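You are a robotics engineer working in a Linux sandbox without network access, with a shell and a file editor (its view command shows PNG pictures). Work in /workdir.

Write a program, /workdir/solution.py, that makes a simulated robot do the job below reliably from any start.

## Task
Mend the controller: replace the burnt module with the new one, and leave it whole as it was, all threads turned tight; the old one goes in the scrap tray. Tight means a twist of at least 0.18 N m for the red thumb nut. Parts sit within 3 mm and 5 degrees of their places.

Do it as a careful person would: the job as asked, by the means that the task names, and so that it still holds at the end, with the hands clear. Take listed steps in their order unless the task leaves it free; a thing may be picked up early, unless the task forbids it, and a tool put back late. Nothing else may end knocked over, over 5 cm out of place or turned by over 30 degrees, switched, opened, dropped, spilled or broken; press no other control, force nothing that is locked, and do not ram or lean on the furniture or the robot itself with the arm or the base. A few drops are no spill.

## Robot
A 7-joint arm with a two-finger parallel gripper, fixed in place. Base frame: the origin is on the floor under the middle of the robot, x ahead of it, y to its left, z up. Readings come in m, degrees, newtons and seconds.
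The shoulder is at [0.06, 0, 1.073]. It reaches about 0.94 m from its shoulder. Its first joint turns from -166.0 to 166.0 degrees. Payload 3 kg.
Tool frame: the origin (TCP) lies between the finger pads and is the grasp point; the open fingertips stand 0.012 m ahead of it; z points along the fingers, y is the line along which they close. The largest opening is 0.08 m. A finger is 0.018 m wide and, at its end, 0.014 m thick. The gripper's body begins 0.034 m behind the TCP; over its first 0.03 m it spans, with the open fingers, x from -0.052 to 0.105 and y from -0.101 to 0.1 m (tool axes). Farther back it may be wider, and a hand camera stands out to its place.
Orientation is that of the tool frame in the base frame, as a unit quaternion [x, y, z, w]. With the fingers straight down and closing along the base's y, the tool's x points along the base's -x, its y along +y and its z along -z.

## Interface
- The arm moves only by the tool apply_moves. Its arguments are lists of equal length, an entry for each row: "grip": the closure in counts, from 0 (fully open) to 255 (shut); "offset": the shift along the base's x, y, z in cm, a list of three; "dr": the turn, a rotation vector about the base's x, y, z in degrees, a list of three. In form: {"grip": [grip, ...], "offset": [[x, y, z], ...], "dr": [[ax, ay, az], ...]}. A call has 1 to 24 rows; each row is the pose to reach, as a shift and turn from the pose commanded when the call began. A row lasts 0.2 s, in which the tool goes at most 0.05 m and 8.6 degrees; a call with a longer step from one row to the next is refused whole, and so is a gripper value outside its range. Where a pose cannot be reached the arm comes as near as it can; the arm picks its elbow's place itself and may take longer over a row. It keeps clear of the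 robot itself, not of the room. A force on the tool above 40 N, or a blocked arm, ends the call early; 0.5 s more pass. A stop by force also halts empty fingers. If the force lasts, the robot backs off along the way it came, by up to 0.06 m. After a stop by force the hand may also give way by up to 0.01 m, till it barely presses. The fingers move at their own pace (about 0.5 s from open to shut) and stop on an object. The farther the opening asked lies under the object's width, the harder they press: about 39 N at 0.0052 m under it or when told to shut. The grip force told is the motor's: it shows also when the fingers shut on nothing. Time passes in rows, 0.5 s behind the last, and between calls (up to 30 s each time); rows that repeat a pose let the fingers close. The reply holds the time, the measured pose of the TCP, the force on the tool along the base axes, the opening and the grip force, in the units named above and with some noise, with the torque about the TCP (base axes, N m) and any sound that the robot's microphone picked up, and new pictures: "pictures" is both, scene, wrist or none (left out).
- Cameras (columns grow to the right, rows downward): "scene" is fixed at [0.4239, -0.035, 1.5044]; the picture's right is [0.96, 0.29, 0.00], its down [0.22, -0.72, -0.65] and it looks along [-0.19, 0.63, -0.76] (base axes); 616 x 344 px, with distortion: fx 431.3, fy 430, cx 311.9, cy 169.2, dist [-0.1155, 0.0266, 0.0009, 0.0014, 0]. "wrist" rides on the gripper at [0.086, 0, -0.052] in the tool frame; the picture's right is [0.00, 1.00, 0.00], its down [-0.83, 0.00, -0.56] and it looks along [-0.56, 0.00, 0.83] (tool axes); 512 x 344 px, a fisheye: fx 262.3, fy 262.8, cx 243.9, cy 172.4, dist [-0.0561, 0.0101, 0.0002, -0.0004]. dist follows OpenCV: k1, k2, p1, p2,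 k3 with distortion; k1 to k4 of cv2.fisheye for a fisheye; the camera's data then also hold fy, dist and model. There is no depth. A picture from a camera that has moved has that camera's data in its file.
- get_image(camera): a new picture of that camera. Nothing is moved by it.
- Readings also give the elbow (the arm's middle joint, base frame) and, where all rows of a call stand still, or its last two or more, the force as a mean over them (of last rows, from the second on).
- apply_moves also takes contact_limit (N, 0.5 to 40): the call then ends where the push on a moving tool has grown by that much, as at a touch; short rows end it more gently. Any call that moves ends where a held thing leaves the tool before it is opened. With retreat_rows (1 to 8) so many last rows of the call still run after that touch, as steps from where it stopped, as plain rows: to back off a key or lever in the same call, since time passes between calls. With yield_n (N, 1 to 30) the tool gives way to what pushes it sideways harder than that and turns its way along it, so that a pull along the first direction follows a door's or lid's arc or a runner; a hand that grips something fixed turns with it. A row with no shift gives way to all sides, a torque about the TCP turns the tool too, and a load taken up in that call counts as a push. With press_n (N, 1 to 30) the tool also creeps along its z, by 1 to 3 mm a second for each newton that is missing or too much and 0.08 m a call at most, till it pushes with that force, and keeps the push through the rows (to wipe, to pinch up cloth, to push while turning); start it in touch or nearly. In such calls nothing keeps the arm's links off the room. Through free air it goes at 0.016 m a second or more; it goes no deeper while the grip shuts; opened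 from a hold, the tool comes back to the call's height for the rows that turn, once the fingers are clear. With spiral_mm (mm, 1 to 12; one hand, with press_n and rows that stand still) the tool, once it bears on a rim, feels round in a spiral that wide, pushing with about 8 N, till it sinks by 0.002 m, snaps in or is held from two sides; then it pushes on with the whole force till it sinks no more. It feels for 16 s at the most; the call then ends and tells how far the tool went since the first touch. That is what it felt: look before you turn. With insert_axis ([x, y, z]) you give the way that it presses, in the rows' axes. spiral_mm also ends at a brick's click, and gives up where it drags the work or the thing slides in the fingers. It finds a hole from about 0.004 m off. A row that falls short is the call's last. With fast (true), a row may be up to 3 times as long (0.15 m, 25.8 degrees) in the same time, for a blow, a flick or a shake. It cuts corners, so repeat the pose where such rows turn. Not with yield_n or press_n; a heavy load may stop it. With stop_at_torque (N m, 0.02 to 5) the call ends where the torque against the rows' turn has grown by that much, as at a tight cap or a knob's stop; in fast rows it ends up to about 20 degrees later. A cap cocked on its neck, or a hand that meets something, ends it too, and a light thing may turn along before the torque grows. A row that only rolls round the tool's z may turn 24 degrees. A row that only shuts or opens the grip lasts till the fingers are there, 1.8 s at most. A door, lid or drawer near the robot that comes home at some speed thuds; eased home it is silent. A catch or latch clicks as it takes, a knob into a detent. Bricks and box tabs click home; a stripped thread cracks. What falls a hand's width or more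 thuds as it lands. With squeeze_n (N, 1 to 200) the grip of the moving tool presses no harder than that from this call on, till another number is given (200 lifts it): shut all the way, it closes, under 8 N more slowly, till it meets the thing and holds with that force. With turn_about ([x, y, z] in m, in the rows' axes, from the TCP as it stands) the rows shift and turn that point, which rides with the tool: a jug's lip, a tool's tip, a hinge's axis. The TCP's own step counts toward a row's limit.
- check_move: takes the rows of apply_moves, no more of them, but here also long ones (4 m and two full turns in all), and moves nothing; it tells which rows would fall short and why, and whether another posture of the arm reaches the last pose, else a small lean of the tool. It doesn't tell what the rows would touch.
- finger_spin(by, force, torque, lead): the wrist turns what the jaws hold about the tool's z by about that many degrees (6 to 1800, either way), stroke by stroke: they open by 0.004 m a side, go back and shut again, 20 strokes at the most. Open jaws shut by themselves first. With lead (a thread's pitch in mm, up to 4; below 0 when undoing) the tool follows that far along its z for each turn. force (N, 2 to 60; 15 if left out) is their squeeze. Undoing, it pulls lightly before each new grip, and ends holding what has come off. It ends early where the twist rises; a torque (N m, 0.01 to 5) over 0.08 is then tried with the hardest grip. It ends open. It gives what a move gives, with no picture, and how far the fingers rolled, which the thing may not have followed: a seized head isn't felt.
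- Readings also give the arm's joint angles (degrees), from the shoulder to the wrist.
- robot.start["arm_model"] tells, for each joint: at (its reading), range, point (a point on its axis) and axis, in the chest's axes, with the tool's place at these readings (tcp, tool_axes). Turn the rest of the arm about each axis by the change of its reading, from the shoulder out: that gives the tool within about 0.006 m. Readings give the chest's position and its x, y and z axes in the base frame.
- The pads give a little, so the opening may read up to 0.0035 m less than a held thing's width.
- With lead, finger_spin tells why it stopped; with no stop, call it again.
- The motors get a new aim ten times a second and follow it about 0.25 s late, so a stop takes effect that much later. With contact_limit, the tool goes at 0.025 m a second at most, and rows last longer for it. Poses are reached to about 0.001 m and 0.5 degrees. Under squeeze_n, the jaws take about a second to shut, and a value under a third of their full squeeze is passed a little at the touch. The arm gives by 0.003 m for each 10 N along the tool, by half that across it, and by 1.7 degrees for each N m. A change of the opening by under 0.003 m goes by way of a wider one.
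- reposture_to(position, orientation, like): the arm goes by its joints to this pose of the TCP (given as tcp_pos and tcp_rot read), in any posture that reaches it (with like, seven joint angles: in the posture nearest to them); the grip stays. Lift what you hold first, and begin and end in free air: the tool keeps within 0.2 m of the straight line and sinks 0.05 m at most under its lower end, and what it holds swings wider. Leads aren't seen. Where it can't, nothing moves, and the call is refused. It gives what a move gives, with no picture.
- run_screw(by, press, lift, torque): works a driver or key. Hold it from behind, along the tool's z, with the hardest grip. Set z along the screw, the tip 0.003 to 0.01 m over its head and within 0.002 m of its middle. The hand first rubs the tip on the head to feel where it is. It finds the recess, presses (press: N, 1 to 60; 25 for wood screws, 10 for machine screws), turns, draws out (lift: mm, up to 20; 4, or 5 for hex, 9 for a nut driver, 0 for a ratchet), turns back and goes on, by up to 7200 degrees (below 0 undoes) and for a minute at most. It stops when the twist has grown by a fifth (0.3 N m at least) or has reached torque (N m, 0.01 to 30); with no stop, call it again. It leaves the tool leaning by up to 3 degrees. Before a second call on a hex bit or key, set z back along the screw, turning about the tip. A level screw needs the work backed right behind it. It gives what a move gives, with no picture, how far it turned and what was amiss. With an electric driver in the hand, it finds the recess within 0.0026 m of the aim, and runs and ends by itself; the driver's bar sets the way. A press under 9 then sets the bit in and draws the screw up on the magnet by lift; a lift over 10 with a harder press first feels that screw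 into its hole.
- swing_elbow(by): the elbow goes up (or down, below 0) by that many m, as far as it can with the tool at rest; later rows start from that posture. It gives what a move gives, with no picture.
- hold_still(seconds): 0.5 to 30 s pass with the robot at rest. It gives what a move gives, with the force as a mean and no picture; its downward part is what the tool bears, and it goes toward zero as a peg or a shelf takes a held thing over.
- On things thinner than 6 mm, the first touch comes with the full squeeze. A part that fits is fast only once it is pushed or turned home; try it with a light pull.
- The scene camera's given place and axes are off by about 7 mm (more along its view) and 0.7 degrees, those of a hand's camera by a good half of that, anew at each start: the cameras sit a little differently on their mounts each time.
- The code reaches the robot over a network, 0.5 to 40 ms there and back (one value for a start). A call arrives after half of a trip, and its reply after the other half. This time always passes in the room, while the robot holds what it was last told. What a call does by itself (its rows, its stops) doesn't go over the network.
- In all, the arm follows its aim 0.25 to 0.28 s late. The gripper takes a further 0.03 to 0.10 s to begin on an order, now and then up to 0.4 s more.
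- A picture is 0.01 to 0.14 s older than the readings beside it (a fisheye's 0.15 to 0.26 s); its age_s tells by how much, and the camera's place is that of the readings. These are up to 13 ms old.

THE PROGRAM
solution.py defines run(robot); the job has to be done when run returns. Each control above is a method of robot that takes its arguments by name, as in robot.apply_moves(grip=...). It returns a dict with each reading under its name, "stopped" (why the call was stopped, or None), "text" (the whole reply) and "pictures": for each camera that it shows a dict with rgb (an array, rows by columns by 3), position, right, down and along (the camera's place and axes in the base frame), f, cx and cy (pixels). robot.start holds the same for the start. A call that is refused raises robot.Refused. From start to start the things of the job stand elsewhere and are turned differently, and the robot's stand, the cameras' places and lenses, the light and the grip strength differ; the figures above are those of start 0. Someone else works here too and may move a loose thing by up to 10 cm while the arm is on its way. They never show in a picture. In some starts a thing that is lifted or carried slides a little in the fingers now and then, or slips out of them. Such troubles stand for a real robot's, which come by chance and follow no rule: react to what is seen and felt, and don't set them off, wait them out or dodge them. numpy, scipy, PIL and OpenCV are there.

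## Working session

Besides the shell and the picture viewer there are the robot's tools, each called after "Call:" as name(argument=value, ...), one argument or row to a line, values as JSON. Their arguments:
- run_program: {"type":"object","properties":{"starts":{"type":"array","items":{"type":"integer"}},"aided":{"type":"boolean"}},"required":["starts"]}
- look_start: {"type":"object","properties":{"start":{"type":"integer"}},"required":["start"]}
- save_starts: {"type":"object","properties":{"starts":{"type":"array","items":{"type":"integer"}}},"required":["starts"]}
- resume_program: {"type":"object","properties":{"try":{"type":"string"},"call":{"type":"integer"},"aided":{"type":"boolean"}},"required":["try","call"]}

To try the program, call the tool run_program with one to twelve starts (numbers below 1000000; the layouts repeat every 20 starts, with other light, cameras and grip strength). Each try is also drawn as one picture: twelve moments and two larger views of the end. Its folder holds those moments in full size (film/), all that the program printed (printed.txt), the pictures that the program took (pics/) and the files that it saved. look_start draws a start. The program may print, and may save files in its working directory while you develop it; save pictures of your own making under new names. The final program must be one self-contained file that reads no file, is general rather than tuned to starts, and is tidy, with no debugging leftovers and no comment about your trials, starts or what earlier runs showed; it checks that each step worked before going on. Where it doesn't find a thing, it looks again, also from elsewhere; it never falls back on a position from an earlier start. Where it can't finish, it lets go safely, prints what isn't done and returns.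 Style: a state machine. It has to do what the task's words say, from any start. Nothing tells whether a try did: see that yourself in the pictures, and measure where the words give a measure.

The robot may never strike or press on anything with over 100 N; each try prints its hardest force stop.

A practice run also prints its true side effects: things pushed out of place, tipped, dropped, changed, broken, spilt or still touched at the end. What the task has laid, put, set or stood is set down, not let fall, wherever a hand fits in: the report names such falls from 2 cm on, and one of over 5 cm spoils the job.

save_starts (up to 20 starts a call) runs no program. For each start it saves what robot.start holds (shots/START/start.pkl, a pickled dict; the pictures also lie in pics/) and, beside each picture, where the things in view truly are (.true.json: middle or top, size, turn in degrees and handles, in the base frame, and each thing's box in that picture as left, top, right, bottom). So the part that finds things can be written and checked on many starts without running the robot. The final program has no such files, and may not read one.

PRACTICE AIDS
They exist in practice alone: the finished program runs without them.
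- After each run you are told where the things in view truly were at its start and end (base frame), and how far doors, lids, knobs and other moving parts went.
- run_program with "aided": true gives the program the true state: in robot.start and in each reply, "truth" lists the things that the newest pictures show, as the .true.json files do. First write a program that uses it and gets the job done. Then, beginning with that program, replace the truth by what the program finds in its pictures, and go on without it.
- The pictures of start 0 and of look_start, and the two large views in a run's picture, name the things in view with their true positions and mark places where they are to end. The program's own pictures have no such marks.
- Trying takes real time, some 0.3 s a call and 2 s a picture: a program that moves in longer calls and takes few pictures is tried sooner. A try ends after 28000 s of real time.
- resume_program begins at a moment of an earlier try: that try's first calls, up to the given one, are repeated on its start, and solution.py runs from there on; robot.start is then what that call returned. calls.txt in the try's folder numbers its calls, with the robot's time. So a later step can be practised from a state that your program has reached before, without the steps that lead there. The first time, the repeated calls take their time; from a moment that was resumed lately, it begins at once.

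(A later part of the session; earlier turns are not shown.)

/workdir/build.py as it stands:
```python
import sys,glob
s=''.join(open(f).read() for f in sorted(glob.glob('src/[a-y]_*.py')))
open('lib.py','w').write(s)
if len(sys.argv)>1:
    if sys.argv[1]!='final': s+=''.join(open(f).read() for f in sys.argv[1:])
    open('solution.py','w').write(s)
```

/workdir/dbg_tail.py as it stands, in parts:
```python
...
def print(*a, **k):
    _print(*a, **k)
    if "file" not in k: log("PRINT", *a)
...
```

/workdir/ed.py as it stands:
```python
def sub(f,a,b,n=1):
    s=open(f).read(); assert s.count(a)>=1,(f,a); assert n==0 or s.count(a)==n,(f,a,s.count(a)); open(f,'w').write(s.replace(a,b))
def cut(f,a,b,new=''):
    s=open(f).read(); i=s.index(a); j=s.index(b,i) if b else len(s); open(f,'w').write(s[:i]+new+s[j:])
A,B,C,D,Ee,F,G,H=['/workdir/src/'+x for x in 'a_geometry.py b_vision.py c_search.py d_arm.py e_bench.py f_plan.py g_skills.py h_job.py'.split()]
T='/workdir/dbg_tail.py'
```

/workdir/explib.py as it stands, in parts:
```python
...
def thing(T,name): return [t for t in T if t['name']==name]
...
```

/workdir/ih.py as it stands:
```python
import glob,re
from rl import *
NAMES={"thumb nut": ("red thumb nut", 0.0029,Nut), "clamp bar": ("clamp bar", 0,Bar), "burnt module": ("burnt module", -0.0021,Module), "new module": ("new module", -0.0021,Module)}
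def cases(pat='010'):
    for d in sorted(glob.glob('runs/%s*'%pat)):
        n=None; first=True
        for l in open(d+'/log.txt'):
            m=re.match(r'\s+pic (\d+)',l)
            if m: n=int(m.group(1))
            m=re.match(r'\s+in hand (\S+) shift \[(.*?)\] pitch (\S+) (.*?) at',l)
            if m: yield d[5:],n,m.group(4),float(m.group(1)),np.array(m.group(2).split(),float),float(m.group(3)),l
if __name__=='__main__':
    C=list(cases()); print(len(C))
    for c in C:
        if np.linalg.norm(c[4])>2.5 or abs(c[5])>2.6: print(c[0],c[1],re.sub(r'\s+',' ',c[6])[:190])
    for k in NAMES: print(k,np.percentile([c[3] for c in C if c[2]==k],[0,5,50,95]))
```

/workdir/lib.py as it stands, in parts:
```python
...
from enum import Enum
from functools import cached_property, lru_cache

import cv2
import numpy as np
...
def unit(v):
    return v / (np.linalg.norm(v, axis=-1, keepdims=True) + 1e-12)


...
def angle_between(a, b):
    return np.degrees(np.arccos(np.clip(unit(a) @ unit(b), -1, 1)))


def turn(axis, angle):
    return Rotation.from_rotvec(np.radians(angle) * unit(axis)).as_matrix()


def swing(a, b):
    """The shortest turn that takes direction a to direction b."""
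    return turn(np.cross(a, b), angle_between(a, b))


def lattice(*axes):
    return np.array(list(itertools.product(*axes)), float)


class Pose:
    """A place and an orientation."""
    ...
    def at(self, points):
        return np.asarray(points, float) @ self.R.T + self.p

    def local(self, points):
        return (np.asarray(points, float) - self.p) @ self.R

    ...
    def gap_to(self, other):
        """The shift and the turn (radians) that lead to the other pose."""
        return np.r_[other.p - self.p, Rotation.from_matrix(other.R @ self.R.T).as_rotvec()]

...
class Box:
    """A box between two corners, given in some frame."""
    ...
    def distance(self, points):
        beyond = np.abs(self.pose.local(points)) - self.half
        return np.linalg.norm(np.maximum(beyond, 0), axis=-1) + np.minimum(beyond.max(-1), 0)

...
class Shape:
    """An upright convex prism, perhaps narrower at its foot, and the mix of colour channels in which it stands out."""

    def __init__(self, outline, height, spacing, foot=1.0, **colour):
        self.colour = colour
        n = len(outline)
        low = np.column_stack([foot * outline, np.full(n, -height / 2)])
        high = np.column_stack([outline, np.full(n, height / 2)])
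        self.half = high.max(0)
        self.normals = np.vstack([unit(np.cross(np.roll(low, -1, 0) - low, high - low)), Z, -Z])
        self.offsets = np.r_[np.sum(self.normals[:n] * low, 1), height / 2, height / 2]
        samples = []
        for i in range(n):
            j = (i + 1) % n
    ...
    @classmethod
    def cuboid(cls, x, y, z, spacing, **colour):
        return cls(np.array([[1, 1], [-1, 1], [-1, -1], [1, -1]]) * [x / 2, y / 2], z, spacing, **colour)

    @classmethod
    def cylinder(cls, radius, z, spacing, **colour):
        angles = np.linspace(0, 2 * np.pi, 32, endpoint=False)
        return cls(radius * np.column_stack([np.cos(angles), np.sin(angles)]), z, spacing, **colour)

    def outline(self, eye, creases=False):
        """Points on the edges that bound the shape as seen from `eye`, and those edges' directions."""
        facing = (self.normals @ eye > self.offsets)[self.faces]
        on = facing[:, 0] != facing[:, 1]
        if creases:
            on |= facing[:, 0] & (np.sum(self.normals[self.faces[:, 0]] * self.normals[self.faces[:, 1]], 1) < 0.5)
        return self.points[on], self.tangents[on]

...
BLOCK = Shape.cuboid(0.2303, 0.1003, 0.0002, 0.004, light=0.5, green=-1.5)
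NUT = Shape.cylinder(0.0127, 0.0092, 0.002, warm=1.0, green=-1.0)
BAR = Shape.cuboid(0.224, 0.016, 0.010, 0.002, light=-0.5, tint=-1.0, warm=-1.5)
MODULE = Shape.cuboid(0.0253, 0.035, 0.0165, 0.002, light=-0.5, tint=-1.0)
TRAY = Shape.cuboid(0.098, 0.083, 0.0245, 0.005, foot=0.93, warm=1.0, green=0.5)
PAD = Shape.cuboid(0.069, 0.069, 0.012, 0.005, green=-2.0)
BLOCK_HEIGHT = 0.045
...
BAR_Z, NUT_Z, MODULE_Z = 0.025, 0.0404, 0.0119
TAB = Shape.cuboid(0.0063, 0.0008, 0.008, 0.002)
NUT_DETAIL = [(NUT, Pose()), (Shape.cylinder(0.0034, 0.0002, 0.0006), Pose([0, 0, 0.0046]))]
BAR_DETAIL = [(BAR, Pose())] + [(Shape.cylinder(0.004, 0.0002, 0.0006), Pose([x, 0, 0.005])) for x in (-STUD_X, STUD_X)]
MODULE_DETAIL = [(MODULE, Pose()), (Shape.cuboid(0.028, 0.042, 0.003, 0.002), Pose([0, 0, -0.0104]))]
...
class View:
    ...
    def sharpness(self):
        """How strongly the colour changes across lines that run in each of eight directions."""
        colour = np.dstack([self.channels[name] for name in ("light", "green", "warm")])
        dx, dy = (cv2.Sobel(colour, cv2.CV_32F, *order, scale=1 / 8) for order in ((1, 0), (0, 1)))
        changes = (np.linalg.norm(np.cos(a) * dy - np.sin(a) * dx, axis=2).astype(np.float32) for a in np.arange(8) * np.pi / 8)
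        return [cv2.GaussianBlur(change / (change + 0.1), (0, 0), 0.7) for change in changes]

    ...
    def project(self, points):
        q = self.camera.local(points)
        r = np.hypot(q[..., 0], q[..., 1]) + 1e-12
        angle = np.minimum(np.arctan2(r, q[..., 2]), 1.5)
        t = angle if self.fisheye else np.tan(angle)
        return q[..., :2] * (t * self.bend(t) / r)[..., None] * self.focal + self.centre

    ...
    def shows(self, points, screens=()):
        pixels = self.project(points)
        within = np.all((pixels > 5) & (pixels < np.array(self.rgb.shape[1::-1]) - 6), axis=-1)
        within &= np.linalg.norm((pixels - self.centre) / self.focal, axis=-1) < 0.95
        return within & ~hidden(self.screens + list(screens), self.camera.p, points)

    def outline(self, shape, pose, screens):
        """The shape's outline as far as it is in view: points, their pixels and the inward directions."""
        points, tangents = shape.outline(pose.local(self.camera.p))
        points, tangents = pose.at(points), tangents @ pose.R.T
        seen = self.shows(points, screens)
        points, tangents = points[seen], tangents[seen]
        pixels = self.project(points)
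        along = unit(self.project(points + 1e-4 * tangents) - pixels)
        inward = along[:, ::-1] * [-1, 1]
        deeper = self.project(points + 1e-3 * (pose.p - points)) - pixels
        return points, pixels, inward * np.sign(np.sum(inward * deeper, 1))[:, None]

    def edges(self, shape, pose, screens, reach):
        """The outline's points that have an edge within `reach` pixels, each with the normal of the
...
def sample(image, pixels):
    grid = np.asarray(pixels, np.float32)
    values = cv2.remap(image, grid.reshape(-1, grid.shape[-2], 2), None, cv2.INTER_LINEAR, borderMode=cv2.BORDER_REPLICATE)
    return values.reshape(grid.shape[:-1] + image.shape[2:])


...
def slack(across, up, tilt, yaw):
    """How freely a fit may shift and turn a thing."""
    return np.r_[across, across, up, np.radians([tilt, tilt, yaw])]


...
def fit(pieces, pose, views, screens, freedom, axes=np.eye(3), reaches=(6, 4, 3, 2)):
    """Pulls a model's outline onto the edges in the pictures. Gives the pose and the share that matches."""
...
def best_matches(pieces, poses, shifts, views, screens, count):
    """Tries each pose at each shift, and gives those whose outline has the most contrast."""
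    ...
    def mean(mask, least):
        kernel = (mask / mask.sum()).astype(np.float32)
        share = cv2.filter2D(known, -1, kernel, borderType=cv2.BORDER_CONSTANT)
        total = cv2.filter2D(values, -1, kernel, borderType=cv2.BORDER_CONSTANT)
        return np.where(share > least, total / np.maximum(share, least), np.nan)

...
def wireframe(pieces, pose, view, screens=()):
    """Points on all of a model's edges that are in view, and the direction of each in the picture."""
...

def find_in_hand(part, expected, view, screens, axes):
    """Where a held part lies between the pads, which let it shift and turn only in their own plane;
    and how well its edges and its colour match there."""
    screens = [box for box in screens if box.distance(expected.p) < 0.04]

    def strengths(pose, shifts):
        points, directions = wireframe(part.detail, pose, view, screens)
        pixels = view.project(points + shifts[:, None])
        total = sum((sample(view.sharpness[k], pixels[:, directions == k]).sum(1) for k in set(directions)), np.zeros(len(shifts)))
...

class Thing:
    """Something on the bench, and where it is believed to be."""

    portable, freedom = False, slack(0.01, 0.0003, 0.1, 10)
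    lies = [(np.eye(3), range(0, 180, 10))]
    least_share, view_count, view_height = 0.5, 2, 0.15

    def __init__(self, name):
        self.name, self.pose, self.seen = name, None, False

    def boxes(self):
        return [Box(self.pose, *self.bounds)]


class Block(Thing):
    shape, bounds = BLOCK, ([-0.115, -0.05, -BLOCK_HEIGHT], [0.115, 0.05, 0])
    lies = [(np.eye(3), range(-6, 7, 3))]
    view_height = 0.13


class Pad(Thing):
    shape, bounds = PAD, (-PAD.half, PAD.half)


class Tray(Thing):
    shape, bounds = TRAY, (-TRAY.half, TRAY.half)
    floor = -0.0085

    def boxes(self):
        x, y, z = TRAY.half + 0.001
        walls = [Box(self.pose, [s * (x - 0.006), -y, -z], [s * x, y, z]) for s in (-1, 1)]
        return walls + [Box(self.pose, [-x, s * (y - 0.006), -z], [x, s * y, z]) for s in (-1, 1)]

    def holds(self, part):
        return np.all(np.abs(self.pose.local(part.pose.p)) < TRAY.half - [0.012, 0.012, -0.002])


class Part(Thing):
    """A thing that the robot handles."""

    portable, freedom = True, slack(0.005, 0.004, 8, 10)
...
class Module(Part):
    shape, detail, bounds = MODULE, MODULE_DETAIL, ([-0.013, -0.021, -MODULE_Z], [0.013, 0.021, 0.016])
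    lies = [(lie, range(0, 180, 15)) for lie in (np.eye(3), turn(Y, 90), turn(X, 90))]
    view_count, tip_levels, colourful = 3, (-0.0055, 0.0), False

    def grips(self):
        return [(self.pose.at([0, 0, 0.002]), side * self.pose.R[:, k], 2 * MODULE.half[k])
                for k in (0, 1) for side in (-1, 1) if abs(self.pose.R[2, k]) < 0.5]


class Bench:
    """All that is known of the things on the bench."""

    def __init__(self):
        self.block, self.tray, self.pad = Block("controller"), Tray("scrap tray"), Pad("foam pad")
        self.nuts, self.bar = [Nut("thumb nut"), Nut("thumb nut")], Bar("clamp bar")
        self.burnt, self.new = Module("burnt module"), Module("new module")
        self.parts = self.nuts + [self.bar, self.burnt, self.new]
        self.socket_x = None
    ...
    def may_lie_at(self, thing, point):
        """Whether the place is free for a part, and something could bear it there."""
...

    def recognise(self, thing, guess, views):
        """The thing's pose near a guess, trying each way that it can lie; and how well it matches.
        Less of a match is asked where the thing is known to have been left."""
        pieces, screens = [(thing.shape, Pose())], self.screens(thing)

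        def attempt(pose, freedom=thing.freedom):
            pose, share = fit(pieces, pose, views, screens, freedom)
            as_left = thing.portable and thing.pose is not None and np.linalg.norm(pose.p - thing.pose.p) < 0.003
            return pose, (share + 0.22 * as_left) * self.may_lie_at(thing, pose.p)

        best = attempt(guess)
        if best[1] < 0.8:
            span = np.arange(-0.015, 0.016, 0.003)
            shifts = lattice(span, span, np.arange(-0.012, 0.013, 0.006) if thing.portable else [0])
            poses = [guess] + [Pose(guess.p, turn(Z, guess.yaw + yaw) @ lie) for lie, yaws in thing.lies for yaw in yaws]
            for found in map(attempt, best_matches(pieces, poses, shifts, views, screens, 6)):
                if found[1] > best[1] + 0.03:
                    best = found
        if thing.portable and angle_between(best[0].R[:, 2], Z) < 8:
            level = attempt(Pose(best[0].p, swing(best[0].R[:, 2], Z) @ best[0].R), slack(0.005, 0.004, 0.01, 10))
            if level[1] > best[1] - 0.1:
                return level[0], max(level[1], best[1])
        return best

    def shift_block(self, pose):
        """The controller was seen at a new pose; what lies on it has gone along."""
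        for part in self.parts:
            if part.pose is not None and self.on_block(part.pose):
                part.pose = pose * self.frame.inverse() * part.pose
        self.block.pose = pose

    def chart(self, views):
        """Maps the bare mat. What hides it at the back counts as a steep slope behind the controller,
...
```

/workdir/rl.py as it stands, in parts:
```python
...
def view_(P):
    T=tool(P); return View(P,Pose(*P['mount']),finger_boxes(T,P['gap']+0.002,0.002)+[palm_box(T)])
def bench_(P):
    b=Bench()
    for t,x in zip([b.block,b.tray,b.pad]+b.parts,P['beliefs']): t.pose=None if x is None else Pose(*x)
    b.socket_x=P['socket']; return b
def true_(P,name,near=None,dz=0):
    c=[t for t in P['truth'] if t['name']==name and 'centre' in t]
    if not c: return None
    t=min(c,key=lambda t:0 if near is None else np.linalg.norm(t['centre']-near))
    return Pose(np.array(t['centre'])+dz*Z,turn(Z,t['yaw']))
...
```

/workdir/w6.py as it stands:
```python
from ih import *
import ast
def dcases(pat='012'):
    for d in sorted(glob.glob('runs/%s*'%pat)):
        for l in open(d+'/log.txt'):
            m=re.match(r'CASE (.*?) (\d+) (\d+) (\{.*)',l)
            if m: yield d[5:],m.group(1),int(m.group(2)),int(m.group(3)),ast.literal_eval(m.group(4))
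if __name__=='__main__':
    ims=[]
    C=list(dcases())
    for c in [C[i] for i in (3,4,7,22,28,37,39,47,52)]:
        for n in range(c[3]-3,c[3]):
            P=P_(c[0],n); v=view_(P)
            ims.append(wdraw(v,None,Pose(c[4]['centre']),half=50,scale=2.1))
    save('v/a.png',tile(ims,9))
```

View /workdir/v/a.png

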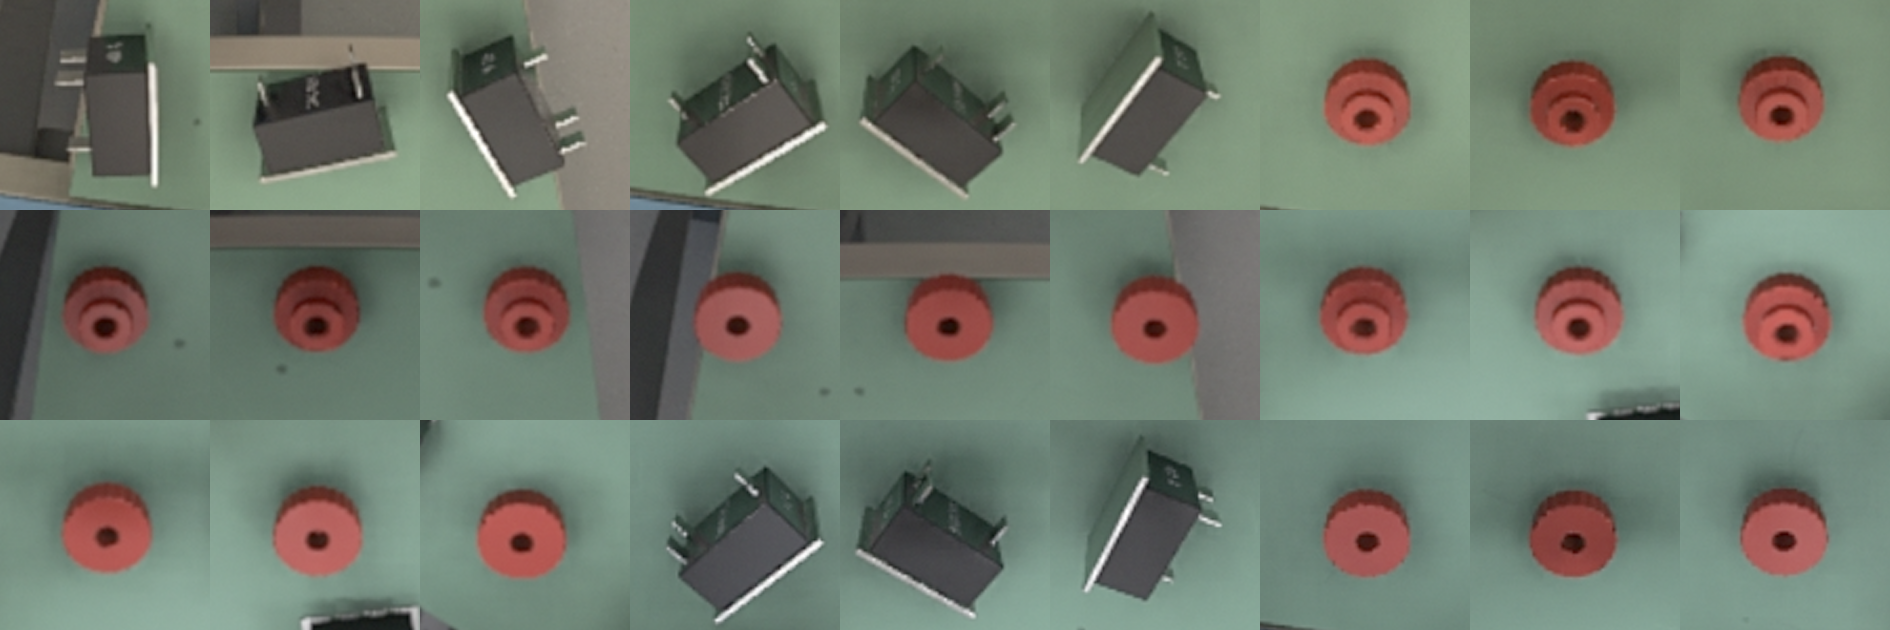

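```bash
cd /workdir && cp -r src src_011 && python - <<'EOF'
from ed import *
# ---- shapes
sub(A,'''    """An upright convex prism, perhaps narrower at its foot, and the mix of colour channels in which it stands out."""

    def __init__(self, outline, height, spacing, foot=1.0, **colour):
        self.colour = colour
''','''    """An upright convex prism, perhaps narrower at its foot or on a wider plate, and the mix of colour
    channels in which it stands out."""

    def __init__(self, outline, height, spacing, foot=1.0, plate=None, **colour):
        self.plate, self.colour = plate, colour
''')
sub(A,"def cuboid(cls, x, y, z, spacing, **colour):\n        return cls(np.array([[1, 1], [-1, 1], [-1, -1], [1, -1]]) * [x / 2, y / 2], z, spacing, **colour)","def cuboid(cls, x, y, z, spacing, **more):\n        return cls(np.array([[1, 1], [-1, 1], [-1, -1], [1, -1]]) * [x / 2, y / 2], z, spacing, **more)")
sub(A,"def cylinder(cls, radius, z, spacing, **colour):","def cylinder(cls, radius, z, spacing, **more):")
sub(A,"np.sin(angles)]), z, spacing, **colour)","np.sin(angles)]), z, spacing, **more)")
sub(A,"MODULE = Shape.cuboid(0.0253, 0.035, 0.0165, 0.002, light=-0.5, tint=-1.0)","MODULE = Shape.cuboid(0.0253, 0.035, 0.0165, 0.002, plate=([-0.014, -0.021, -0.0125], [0.014, 0.021, -0.0085]), light=-0.5, tint=-1.0)")
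sub(A,'''NUT_DETAIL = [(NUT, Pose()), (Shape.cylinder(0.0034, 0.0002, 0.0006), Pose([0, 0, 0.0046]))]
''','''NUT_DETAIL = [(NUT, Pose()), (Shape.cylinder(0.0075, 0.0058, 0.0015), Pose([0, 0, -0.0075]))]
NUT_DETAIL += [(Shape.cylinder(0.0034, 0.0002, 0.0006), Pose([0, 0, z])) for z in (0.0046, -0.0104)]
''')
sub(B,"        seen = self.shows(points, screens)\n        points, tangents = points[seen], tangents[seen]","        seen = self.shows(points, list(screens) + ([Box(pose, *shape.plate)] if shape.plate else []))\n        points, tangents = points[seen], tangents[seen]")
sub(C,'def find_in_hand(','''def detail_match(pieces, pose, views, screens):
    """How sharp the pictures are, on average, along a model's edges."""
    values = []
    for view in views:
        points, directions = wireframe(pieces, pose, view, screens)
        pixels = view.project(points)
        values += [sample(view.sharpness[k], pixels[directions == k]) for k in set(directions)]
    return np.concatenate(values).mean() if values else 0.0


def find_in_hand(''')
sub(Ee,"    lies = [(lie, range(0, 180, 15)) for lie in (np.eye(3), turn(Y, 90), turn(X, 90))]\n",
"    lies = [(np.eye(3), range(0, 180, 15))] + [(lie, range(0, 360, 15)) for lie in (turn(Y, 93), turn(X, 100))]\n")
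EOF
python build.py && cat > w7.py <<'EOF'
from w6 import *
C=list(dcases())+[('011_start2519','new module',84,90,dict(centre=true_(P_('011_start2519',88),'new module').p,tilt=93,yaw=0))]
FLIP=Pose(R=turn(X,180))
for c in C:
    if c[0].endswith('4311') and c[2]>90: continue
    Ps=[P_(c[0],n) for n in range(c[3]-3,c[3])]; vs=[view_(P) for P in Ps]; b=bench_(Ps[-1])
    part=b.new if c[1]=='new module' else min(b.nuts,key=lambda n:n.pose is not None)
    part.pose=None
    if part is not b.new: vs=vs[:2]
    t=time.time(); rng=np.random.default_rng(c[2])
    pose,share=b.recognise(part,Pose(np.array(c[4]['centre'])+rng.normal(0,.004,3),turn(Z,rng.uniform(0,360))),vs)
    scr=b.boxes(part)
    print(c[0][9:],c[2],c[1][:3],'true',c[4]['tilt'],'share %.2f tilt %.0f h %.1f'%(share,angle_between(pose.R[:,2],Z),1e3*(pose.p[2]-b.level)),'err',((pose.p-c[4]['centre'])*1e3).round(1),'detail %.2f flipped %.2f'%(detail_match(part.detail,pose,vs,scr),detail_match(part.detail,pose*FLIP,vs,scr)),'%.1fs'%(time.time()-t))
EOF
python w7.py
```

```text
4001 22 new true 0 share 0.71 tilt 0 h 12.4 err [ 0.6  0.6 -2.3] detail 0.51 flipped 0.40 0.8s
4001 29 new true 0 share 0.83 tilt 0 h 12.0 err [ 0.6  0.8 -2.7] detail 0.53 flipped 0.42 0.2s
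4001 36 new true 0 share 0.74 tilt 0 h 12.1 err [ 0.3  0.2 -2.6] detail 0.59 flipped 0.40 0.7s
4001 43 new true 93 share 0.73 tilt 85 h 15.9 err [1.7 4.3 2.2] detail 0.34 flipped 0.46 0.6s
4001 50 new true 93 share 0.76 tilt 88 h 15.7 err [ 3.3 -0.3  2.1] detail 0.46 flipped 0.33 0.6s
4001 57 new true 93 share 0.69 tilt 87 h 14.8 err [2.6 3.6 1.1] detail 0.34 flipped 0.47 0.6s
4001 64 new true 93 share 0.72 tilt 88 h 15.5 err [3.4 1.4 1.8] detail 0.36 flipped 0.51 0.6s
4001 79 red true 180 share 1.00 tilt 0 h 5.5 err [ 0.9  0.  -2.1] detail 0.51 flipped 0.60 0.1s
4001 86 red true 180 share 1.00 tilt 0 h 5.6 err [ 0.9  0.7 -2.1] detail 0.51 flipped 0.59 0.1s
4001 93 red true 180 share 1.00 tilt 0 h 6.0 err [ 1.2 -0.5 -1.6] detail 0.52 flipped 0.61 0.1s
4001 100 red true 180 share 1.00 tilt 0 h 5.2 err [ 1.1  0.3 -2.4] detail 0.52 flipped 0.60 0.1s
4001 107 red true 180 share 1.00 tilt 0 h 5.9 err [ 0.7  0.4 -1.7] detail 0.51 flipped 0.59 0.3s
4001 114 red true 180 share 1.00 tilt 0 h 5.7 err [ 0.8  0.2 -1.9] detail 0.51 flipped 0.60 0.1s
4001 121 red true 180 share 1.00 tilt 0 h 5.8 err [ 0.5  0.6 -1.9] detail 0.52 flipped 0.60 0.1s
4001 128 red true 180 share 1.00 tilt 0 h 5.5 err [ 0.9  0.4 -2.2] detail 0.51 flipped 0.60 0.1s
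4103 22 new true 0 share 0.79 tilt 0 h 11.4 err [-0.1  0.6 -4.1] detail 0.57 flipped 0.42 0.6s
4103 29 new true 0 share 0.75 tilt 0 h 11.6 err [-0.4  0.2 -3.9] detail 0.53 flipped 0.41 0.7s
4103 36 new true 0 share 0.85 tilt 0 h 11.7 err [-0.6  0.7 -3.7] detail 0.57 flipped 0.42 0.7s
4103 43 new true 0 share 0.78 tilt 0 h 12.1 err [ 0.2  0.2 -3.3] detail 0.57 flipped 0.42 0.7s
4103 50 new true 0 share 0.80 tilt 0 h 11.7 err [-0.7  0.4 -3.7] detail 0.57 flipped 0.42 0.7s
4103 57 new true 0 share 0.83 tilt 0 h 11.8 err [-0.   0.2 -3.6] detail 0.53 flipped 0.43 0.7s
4103 64 new true 0 share 0.84 tilt 0 h 11.9 err [-0.6  0.1 -3.5] detail 0.57 flipped 0.43 0.2s
4103 80 red true 180 share 1.00 tilt 0 h 5.8 err [-0.4 -0.2 -2.7] detail 0.52 flipped 0.62 0.1s
4103 87 red true 180 share 1.00 tilt 0 h 5.6 err [-0.   0.6 -2.9] detail 0.51 flipped 0.62 0.2s
4103 94 red true 180 share 1.00 tilt 0 h 5.5 err [-0.4  0.1 -3. ] detail 0.52 flipped 0.62 0.1s
4103 101 red true 180 share 1.00 tilt 0 h 5.7 err [-0.2  0.3 -2.8] detail 0.54 flipped 0.61 0.3s
4103 108 red true 180 share 1.00 tilt 0 h 5.3 err [ 0.   1.  -3.2] detail 0.53 flipped 0.62 0.3s
4103 115 red true 180 share 1.00 tilt 0 h 5.5 err [-0.7  0.2 -3. ] detail 0.53 flipped 0.61 0.3s
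4103 122 red true 0 share 0.99 tilt 0 h 10.1 err [-0.2  0.8  1.6] detail 0.69 flipped 0.37 0.3s
4103 129 red true 180 share 1.00 tilt 0 h 5.4 err [-0.3  0.4 -3.1] detail 0.52 flipped 0.62 0.2s
4209 22 new true 0 share 0.85 tilt 0 h 11.8 err [-1.1 -0.2 -1.2] detail 0.55 flipped 0.45 0.7s
4209 29 new true 0 share 0.80 tilt 0 h 11.6 err [-0.7 -0.  -1.4] detail 0.51 flipped 0.38 0.6s
4209 36 new true 0 share 0.85 tilt 0 h 11.4 err [-0.5  0.4 -1.5] detail 0.53 flipped 0.42 0.5s
4209 43 new true 0 share 0.86 tilt 0 h 11.6 err [-0.5 -0.3 -1.3] detail 0.58 flipped 0.41 0.5s
4209 50 new true 0 share 0.79 tilt 0 h 11.0 err [-1.2 -0.  -1.9] detail 0.55 flipped 0.43 0.5s
4209 57 new true 0 share 0.77 tilt 0 h 11.7 err [-1.2 -0.4 -1.2] detail 0.50 flipped 0.38 0.5s
4209 64 new true 0 share 0.83 tilt 0 h 11.8 err [-0.9  0.2 -1.1] detail 0.57 flipped 0.38 0.2s
4209 79 red true 180 share 1.00 tilt 0 h 5.1 err [-1.  -0.5 -0.9] detail 0.50 flipped 0.60 0.1s
4209 86 red true 180 share 1.00 tilt 0 h 5.1 err [-0.9 -0.3 -0.9] detail 0.52 flipped 0.58 0.1s
4209 93 red true 0 share 1.00 tilt 0 h 9.8 err [-0.9  0.3  3.8] detail 0.68 flipped 0.37 0.1s
4209 100 red true 0 share 1.00 tilt 0 h 10.5 err [-1.1  0.   4.5] detail 0.69 flipped 0.37 0.2s
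4209 107 red true 0 share 1.00 tilt 0 h 10.1 err [-0.9 -0.4  4.1] detail 0.69 flipped 0.37 0.2s
4209 114 red true 0 share 1.00 tilt 0 h 10.6 err [-0.7  0.2  4.6] detail 0.68 flipped 0.37 0.2s
4209 121 red true 180 share 1.00 tilt 0 h 5.1 err [-0.7 -0.2 -0.9] detail 0.52 flipped 0.59 0.2s
4209 128 red true 0 share 1.00 tilt 0 h 9.9 err [-0.9 -0.1  3.9] detail 0.69 flipped 0.37 0.2s
4311 22 new true 0 share 0.77 tilt 0 h 11.9 err [-0.2 -0.6 -0.9] detail 0.59 flipped 0.43 0.7s
4311 29 new true 0 share 0.37 tilt 0 h 12.2 err [-4.8  4.4 -0.7] detail 0.30 flipped 0.34 0.7s
4311 36 new true 93 share 0.68 tilt 88 h 16.2 err [ 3.4 -0.4  4.4] detail 0.46 flipped 0.35 0.6s
4311 43 new true 93 share 0.74 tilt 91 h 15.0 err [-1.9 -1.7  3.1] detail 0.53 flipped 0.33 0.7s
4311 50 new true 0 share 0.71 tilt 0 h 12.4 err [-0.2 -1.  -0.4] detail 0.59 flipped 0.40 0.8s
4311 57 new true 0 share 0.70 tilt 0 h 12.2 err [ 0.8 -0.2 -0.7] detail 0.53 flipped 0.42 0.7s
4311 64 new true 93 share 0.75 tilt 89 h 14.5 err [3.2 1.4 2.7] detail 0.46 flipped 0.34 0.8s
4311 79 red true 0 share 1.00 tilt 0 h 10.9 err [ 0.4 -0.1  5. ] detail 0.70 flipped 0.37 0.2s
4311 86 red true 0 share 1.00 tilt 0 h 11.0 err [ 0.1 -0.2  5.1] detail 0.69 flipped 0.37 0.2s
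2519 84 new true 93 share 0.73 tilt 95 h 16.0 err [-2.1 -2.6  2.2] detail 0.47 flipped 0.32 0.7s
```

```bash
cd /workdir && python - <<'EOF'
from ed import *
cut(Ee,'class Thing:','class Bench:','''class Thing:
    """Something on the bench, and where it is believed to be. `lies` are the ways that it can lie,
    each with the turns to try, and `faces` the ways up that have the same outline."""

    portable, freedom = False, slack(0.01, 0.0003, 0.1, 10)
    lies, faces = [(np.eye(3), range(0, 180, 10))], [Pose()]
    least_share, view_count, view_height = 0.5, 2, 0.15

    def __init__(self, name):
        self.name, self.pose, self.seen = name, None, False

    def boxes(self):
        return [Box(self.pose, *self.bounds)]


class Block(Thing):
    shape, bounds = BLOCK, ([-0.115, -0.05, -BLOCK_HEIGHT], [0.115, 0.05, 0])
    lies = [(np.eye(3), range(-6, 7, 3))]
    view_height = 0.13


class Pad(Thing):
    shape, bounds = PAD, (-PAD.half, PAD.half)


class Tray(Thing):
    shape, bounds = TRAY, (-TRAY.half, TRAY.half)
    floor = -0.0085

    def boxes(self):
        x, y, z = TRAY.half + 0.001
        walls = [Box(self.pose, [s * (x - 0.006), -y, -z], [s * x, y, z]) for s in (-1, 1)]
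        return walls + [Box(self.pose, [-x, s * (y - 0.006), -z], [x, s * y, z]) for s in (-1, 1)]

    def holds(self, part):
        return np.all(np.abs(self.pose.local(part.pose.p)) < TRAY.half - [0.012, 0.012, -0.002])


class Part(Thing):
    """A thing that the robot handles. It looks the same again when turned by its `period`.
    `tip_levels` are the heights for the fingertips, from the point that is gripped."""

    portable, freedom = True, slack(0.005, 0.004, 8, 10)
    faces = [Pose(), Pose(R=turn(X, 180))]
    least_share, view_height = 0.62, 0.09
    touch_force, colourful, period = 3.5, True, 360

    @property
    def tilt(self):
        return angle_between(self.pose.R[:, 2], Z)

    @cached_property
    def hull(self):
        return np.vstack([offset.at(shape.points) for shape, offset in self.detail])

    def squared(self, hold):
        """A hold after the closing pads have centred the part and turned it square to themselves."""
        k = np.abs(hold.R[1]).argmax()
        return Pose(hold.p * [1, 0, 1], swing(hold.R[:, k], np.sign(hold.R[1, k]) * Y) @ hold.R)


class Grip(NamedTuple):
    """A way to close the fingers on a part, with the least and the greatest width that they may meet."""

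    point: np.ndarray
    closing: np.ndarray
    least: float
    most: float
    skew: float = 0.0


class Nut(Part):
    shape, detail, bounds = NUT, NUT_DETAIL, ([-0.012, -0.012, -0.0104], [0.012, 0.012, 0.0046])
    period, tip_levels = 15, (-0.007, -0.0045, -0.003)
    threaded = tight = False

    @property
    def lies(self):
        tipped = [(turn(X, tilt), range(0, 360, 30)) for tilt in (35, 70)] + [(turn(X, 90), range(0, 180, 30))]
        return [(np.eye(3), [0])] + ([] if self.threaded else tipped)

    @property
    def freedom(self):
        return slack(0.005, 0.004, 0.5 if self.threaded else 8, 10)

    def squared(self, hold):
        return Pose(hold.p * [1, 0, 1], swing(hold.R[:, 2], hold.R[:, 2] * [1, 0, 1]) @ hold.R)

    def grips(self):
        axis = self.pose.R[:, 2]
        ways = [turn(Z, yaw) @ X for yaw in range(0, 360, 15)] if abs(axis[2]) > 0.95 else [Z, -Z]
        return [Grip(self.pose.p, unit(np.cross(axis, way)), 0.0255, 0.0255) for way in ways]


class Bar(Part):
    shape, detail, bounds = BAR, BAR_DETAIL, (-BAR.half, BAR.half)
    freedom, faces = slack(0.005, 0.004, 2, 3), [Pose()]
    lies = [(turn(Y, pitch) @ turn(X, roll), range(-12, 13, 3)) for pitch in range(-24, 25, 4) for roll in (0, 90)]
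    least_share, view_height = 0.55, 0.11
    tip_levels, touch_force = (-0.0035,), 7

    def grips(self):
        across = unit(np.cross(Z, self.pose.R[:, 0]))
        width = 2 * np.abs(across @ self.pose.R) @ BAR.half
        return [Grip(self.pose.at([side * 0.025, 0, 0]), -side * across, 0.010, width) for side in (-1, 1)]


class Module(Part):
    shape, detail, bounds = MODULE, MODULE_DETAIL, ([-0.013, -0.021, -MODULE_Z], [0.013, 0.021, 0.016])
    lies = [(lie, range(0, 180, 15)) for lie in (np.eye(3), turn(Y, 90), turn(X, 90))]
    view_count, tip_levels, colourful = 3, (-0.0055, 0.0), False

    def grips(self):
        half = MODULE.half if self.tilt < 30 else np.array([0.014, 0.021, 0.012])
        grips = []
        for k, side, skew in itertools.product((0, 1), (-1, 1), (0, 12, -12, 24, -24)):
            if abs(self.pose.R[2, k]) < 0.6:
                closing = turn(Z, skew) @ unit(side * self.pose.R[:, k] * [1, 1, 0])
                grips.append(Grip(self.pose.at([0, 0, 0.002]), closing, 2 * MODULE.half[k], 2 * np.abs(closing @ self.pose.R) @ half, skew))
        return grips


''')
cut(Ee,'    def recognise(self','    def shift_block(self','''    def recognise(self, thing, guess, views):
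        """The thing's pose near a guess, trying each way that it can lie; and how well it matches.
        Less of a match is asked where a part is known to have been left."""
        pieces, screens = [(thing.shape, Pose())], self.screens(thing)

        def judge(pose, freedom):
            pose, share = fit(pieces, pose, views, screens, freedom)
            if thing.portable:
                share += detail_match(thing.detail, pose, views, screens) - 0.45
                gap = np.ones(6) if thing.pose is None else thing.pose.gap_to(pose)
                share += 0.22 * (np.linalg.norm(gap[:3]) < 0.003 and np.linalg.norm(gap[3:]) < 0.3)
            return pose, share * self.may_lie_at(thing, pose.p)

        def attempt(pose):
            return max((judge(pose * face, thing.freedom) for face in thing.faces), key=lambda found: found[1])

        best = attempt(guess)
        if best[1] < 0.85:
            span = np.arange(-0.015, 0.016, 0.003)
            shifts = lattice(span, span, np.arange(-0.012, 0.013, 0.006) if thing.portable else [0])
            poses = [guess] + [Pose(guess.p, turn(Z, guess.yaw + yaw) @ lie) for lie, yaws in thing.lies for yaw in yaws]
            for found in map(attempt, best_matches(pieces, poses, shifts, views, screens, 6)):
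                if found[1] > best[1] + 0.03:
                    best = found
        axis = best[0].R[:, 2]
        if thing.portable and abs(axis[2]) > np.cos(np.radians(8)):
            level = judge(Pose(best[0].p, swing(axis, np.sign(axis[2]) * Z) @ best[0].R), slack(0.005, 0.004, 0.01, 10))
            if level[1] > best[1] - 0.1:
                return level[0], max(level[1], best[1])
        return best

''')
sub(A,"from functools import cached_property, lru_cache\n","from functools import cached_property, lru_cache\nfrom typing import NamedTuple\n")
EOF
python build.py && python w7.py | awk '$3=="new" || NR%4==0' | cut -c1-120
```

```text
4001 22 new true 0 share 0.90 tilt 180 h 11.2 err [ 0.7  0.9 -3.5] detail 0.40 flipped 0.57 0.3s
4001 29 new true 0 share 0.91 tilt 0 h 12.0 err [ 0.6  0.8 -2.7] detail 0.53 flipped 0.42 0.3s
4001 36 new true 0 share 0.93 tilt 180 h 10.7 err [ 0.5  0.4 -4. ] detail 0.41 flipped 0.58 1.0s
4001 43 new true 93 share 0.71 tilt 90 h 14.4 err [2.4 3.6 0.7] detail 0.49 flipped 0.32 1.0s
4001 50 new true 93 share 0.77 tilt 88 h 15.7 err [ 3.3 -0.3  2.1] detail 0.46 flipped 0.33 0.9s
4001 57 new true 93 share 0.67 tilt 90 h 14.4 err [2.4 2.9 0.7] detail 0.49 flipped 0.33 1.1s
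4001 64 new true 93 share 0.75 tilt 89 h 15.0 err [3.1 1.7 1.3] detail 0.50 flipped 0.34 1.0s
4001 79 red true 180 share 1.15 tilt 180 h 5.5 err [ 0.9  0.  -2.1] detail 0.60 flipped 0.51 0.2s
4001 107 red true 180 share 1.14 tilt 180 h 5.9 err [ 0.7  0.4 -1.7] detail 0.59 flipped 0.51 0.6s
4103 22 new true 0 share 0.93 tilt 180 h 10.5 err [-0.4  0.7 -4.9] detail 0.42 flipped 0.56 1.0s
4103 29 new true 0 share 0.91 tilt 180 h 10.1 err [-0.1 -0.2 -5.3] detail 0.40 flipped 0.50 1.0s
4103 36 new true 0 share 0.97 tilt 0 h 11.7 err [-0.6  0.7 -3.7] detail 0.57 flipped 0.42 1.1s
4103 43 new true 0 share 0.93 tilt 180 h 11.3 err [-0.2  0.1 -4.2] detail 0.42 flipped 0.56 0.3s
4103 50 new true 0 share 0.93 tilt 0 h 11.7 err [-0.7  0.4 -3.7] detail 0.57 flipped 0.42 0.3s
4103 57 new true 0 share 0.95 tilt 180 h 10.6 err [ 0.   0.4 -4.8] detail 0.43 flipped 0.52 1.0s
4103 64 new true 0 share 0.97 tilt 0 h 11.9 err [-0.6  0.1 -3.5] detail 0.57 flipped 0.43 0.3s
4103 87 red true 180 share 1.17 tilt 180 h 5.6 err [-0.1  0.6 -2.9] detail 0.62 flipped 0.51 0.1s
4103 115 red true 180 share 1.16 tilt 180 h 5.5 err [-0.7  0.2 -3. ] detail 0.61 flipped 0.53 0.6s
4209 22 new true 0 share 1.00 tilt 180 h 10.2 err [-0.8 -0.1 -2.7] detail 0.45 flipped 0.53 1.0s
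4209 29 new true 0 share 0.88 tilt 180 h 10.3 err [-0.6 -0.  -2.7] detail 0.38 flipped 0.50 1.0s
4209 36 new true 0 share 0.93 tilt 0 h 11.4 err [-0.5  0.4 -1.5] detail 0.53 flipped 0.42 1.0s
4209 43 new true 0 share 0.99 tilt 0 h 11.6 err [-0.5 -0.3 -1.3] detail 0.58 flipped 0.41 0.9s
4209 50 new true 0 share 0.98 tilt 180 h 9.6 err [-1.1 -0.1 -3.3] detail 0.44 flipped 0.54 0.9s
4209 57 new true 0 share 0.85 tilt 180 h 10.2 err [-1.2 -0.6 -2.8] detail 0.37 flipped 0.48 0.9s
4209 64 new true 0 share 0.95 tilt 0 h 11.8 err [-0.9  0.2 -1.1] detail 0.57 flipped 0.38 0.3s
4209 93 red true 0 share 1.23 tilt 0 h 9.8 err [-0.9  0.3  3.8] detail 0.68 flipped 0.37 0.2s
4209 121 red true 180 share 1.15 tilt 180 h 5.1 err [-0.7 -0.2 -0.9] detail 0.59 flipped 0.52 0.2s
4311 22 new true 0 share 0.93 tilt 180 h 10.5 err [-0.1 -0.8 -2.4] detail 0.42 flipped 0.56 0.9s
4311 29 new true 0 share 0.94 tilt 180 h 11.5 err [-0.  -0.6 -1.4] detail 0.45 flipped 0.45 0.9s
4311 36 new true 93 share 0.70 tilt 88 h 16.2 err [ 3.4 -0.4  4.4] detail 0.46 flipped 0.35 0.9s
4311 43 new true 93 share 0.82 tilt 91 h 15.0 err [-1.9 -1.7  3.1] detail 0.53 flipped 0.33 0.9s
4311 50 new true 0 share 0.92 tilt 180 h 10.5 err [-0.  -0.8 -2.4] detail 0.41 flipped 0.57 1.0s
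4311 57 new true 0 share 0.96 tilt 180 h 10.6 err [ 0.9 -0.1 -2.3] detail 0.43 flipped 0.51 0.9s
4311 64 new true 93 share 0.76 tilt 89 h 14.5 err [3.2 1.4 2.7] detail 0.46 flipped 0.34 0.9s
2519 84 new true 93 share 0.75 tilt 95 h 16.0 err [-2.1 -2.7  2.2] detail 0.47 flipped 0.31 0.9s
```

```bash
cd /workdir && python - <<'EOF'
from ed import *
cut(Ee,'    def recognise(self','    def shift_block(self','''    def credit(self, part, pose):
        """Counts for a pose at which the part is known to have been left, and against one that sinks into its support."""
        gap = np.ones(6) if part.pose is None else part.pose.gap_to(pose)
        as_left = np.linalg.norm(gap[:3]) < 0.003 and np.linalg.norm(gap[3:5]) < 0.3
        hull = pose.at(part.hull)
        sunk = -min(hull[:, 2].min() - self.level, self.block.boxes()[0].distance(hull).min())
        return 0.22 * as_left - 60 * max(0, sunk - 0.002)

    def recognise(self, thing, guess, views):
        """The thing's pose near a guess, trying each way that it can lie; and how well it matches."""
        pieces, screens = [(thing.shape, Pose())], self.screens(thing)

        def judge(pose, freedom):
            pose, share = fit(pieces, pose, views, screens, freedom)
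            extra = detail_match(thing.detail, pose, views, screens) - 0.45 + self.credit(thing, pose) if thing.portable else 0
            return pose, (share + extra) * self.may_lie_at(thing, pose.p), extra

        def attempt(pose):
            return max((judge(pose * face, thing.freedom) for face in thing.faces), key=lambda found: found[2])

        best = attempt(guess)
        if best[1] < 0.85:
            span = np.arange(-0.015, 0.016, 0.003)
            shifts = lattice(span, span, np.arange(-0.012, 0.013, 0.006) if thing.portable else [0])
            poses = [guess] + [Pose(guess.p, turn(Z, guess.yaw + yaw) @ lie) for lie, yaws in thing.lies for yaw in yaws]
            for found in map(attempt, best_matches(pieces, poses, shifts, views, screens, 6)):
                if found[1] > best[1] + 0.03:
                    best = found
        axis = best[0].R[:, 2]
        if thing.portable and abs(axis[2]) > np.cos(np.radians(8)):
            level = judge(Pose(best[0].p, swing(axis, np.sign(axis[2]) * Z) @ best[0].R), slack(0.005, 0.004, 0.01, 10))
            if level[1] > best[1] - 0.1:
                return level[0], max(level[1], best[1])
        return best[:2]

''')
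sub(Ee,"    lies = [(lie, range(0, 180, 15)) for lie in (np.eye(3), turn(Y, 90), turn(X, 90))]\n",
"    lies = [(np.eye(3), range(0, 180, 15))] + [(lie, range(0, 360, 15)) for lie in (turn(Y, 93), turn(X, 100))]\n")
EOF
python build.py && python w7.py | awk '$3=="new"' | cut -c1-120 | awk '$5!=0 || $7<0.85 || $9!=0'
```

```text
4001 22 new true 0 share 0.77 tilt 0 h 12.4 err [ 0.6  0.6 -2.3] detail 0.51 flipped 0.40 1.1s
4001 43 new true 93 share 0.70 tilt 90 h 14.3 err [2.4 3.6 0.6] detail 0.49 flipped 0.32 1.0s
4001 50 new true 93 share 0.77 tilt 88 h 15.7 err [ 3.3 -0.3  2.1] detail 0.46 flipped 0.33 1.1s
4001 57 new true 93 share 0.67 tilt 90 h 14.4 err [2.4 2.9 0.7] detail 0.49 flipped 0.33 1.1s
4001 64 new true 93 share 0.74 tilt 89 h 15.0 err [3.1 1.7 1.3] detail 0.50 flipped 0.34 1.0s
4103 29 new true 0 share 0.83 tilt 0 h 11.6 err [-0.4  0.2 -3.9] detail 0.53 flipped 0.41 1.1s
4209 57 new true 0 share 0.82 tilt 0 h 11.7 err [-1.2 -0.4 -1.2] detail 0.50 flipped 0.38 1.0s
4311 29 new true 0 share 0.22 tilt 0 h 12.2 err [-4.8  4.4 -0.7] detail 0.30 flipped 0.34 1.0s
4311 36 new true 93 share 0.69 tilt 88 h 16.2 err [ 3.4 -0.4  4.4] detail 0.46 flipped 0.35 1.0s
4311 43 new true 93 share 0.82 tilt 91 h 15.0 err [-1.9 -1.7  3.1] detail 0.53 flipped 0.33 1.0s
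4311 57 new true 0 share 0.78 tilt 0 h 12.2 err [ 0.8 -0.2 -0.7] detail 0.53 flipped 0.42 1.1s
4311 64 new true 93 share 0.76 tilt 89 h 14.5 err [3.2 1.4 2.7] detail 0.46 flipped 0.34 1.0s
2519 84 new true 93 share 0.75 tilt 95 h 16.0 err [-2.1 -2.6  2.2] detail 0.47 flipped 0.32 1.0s
```

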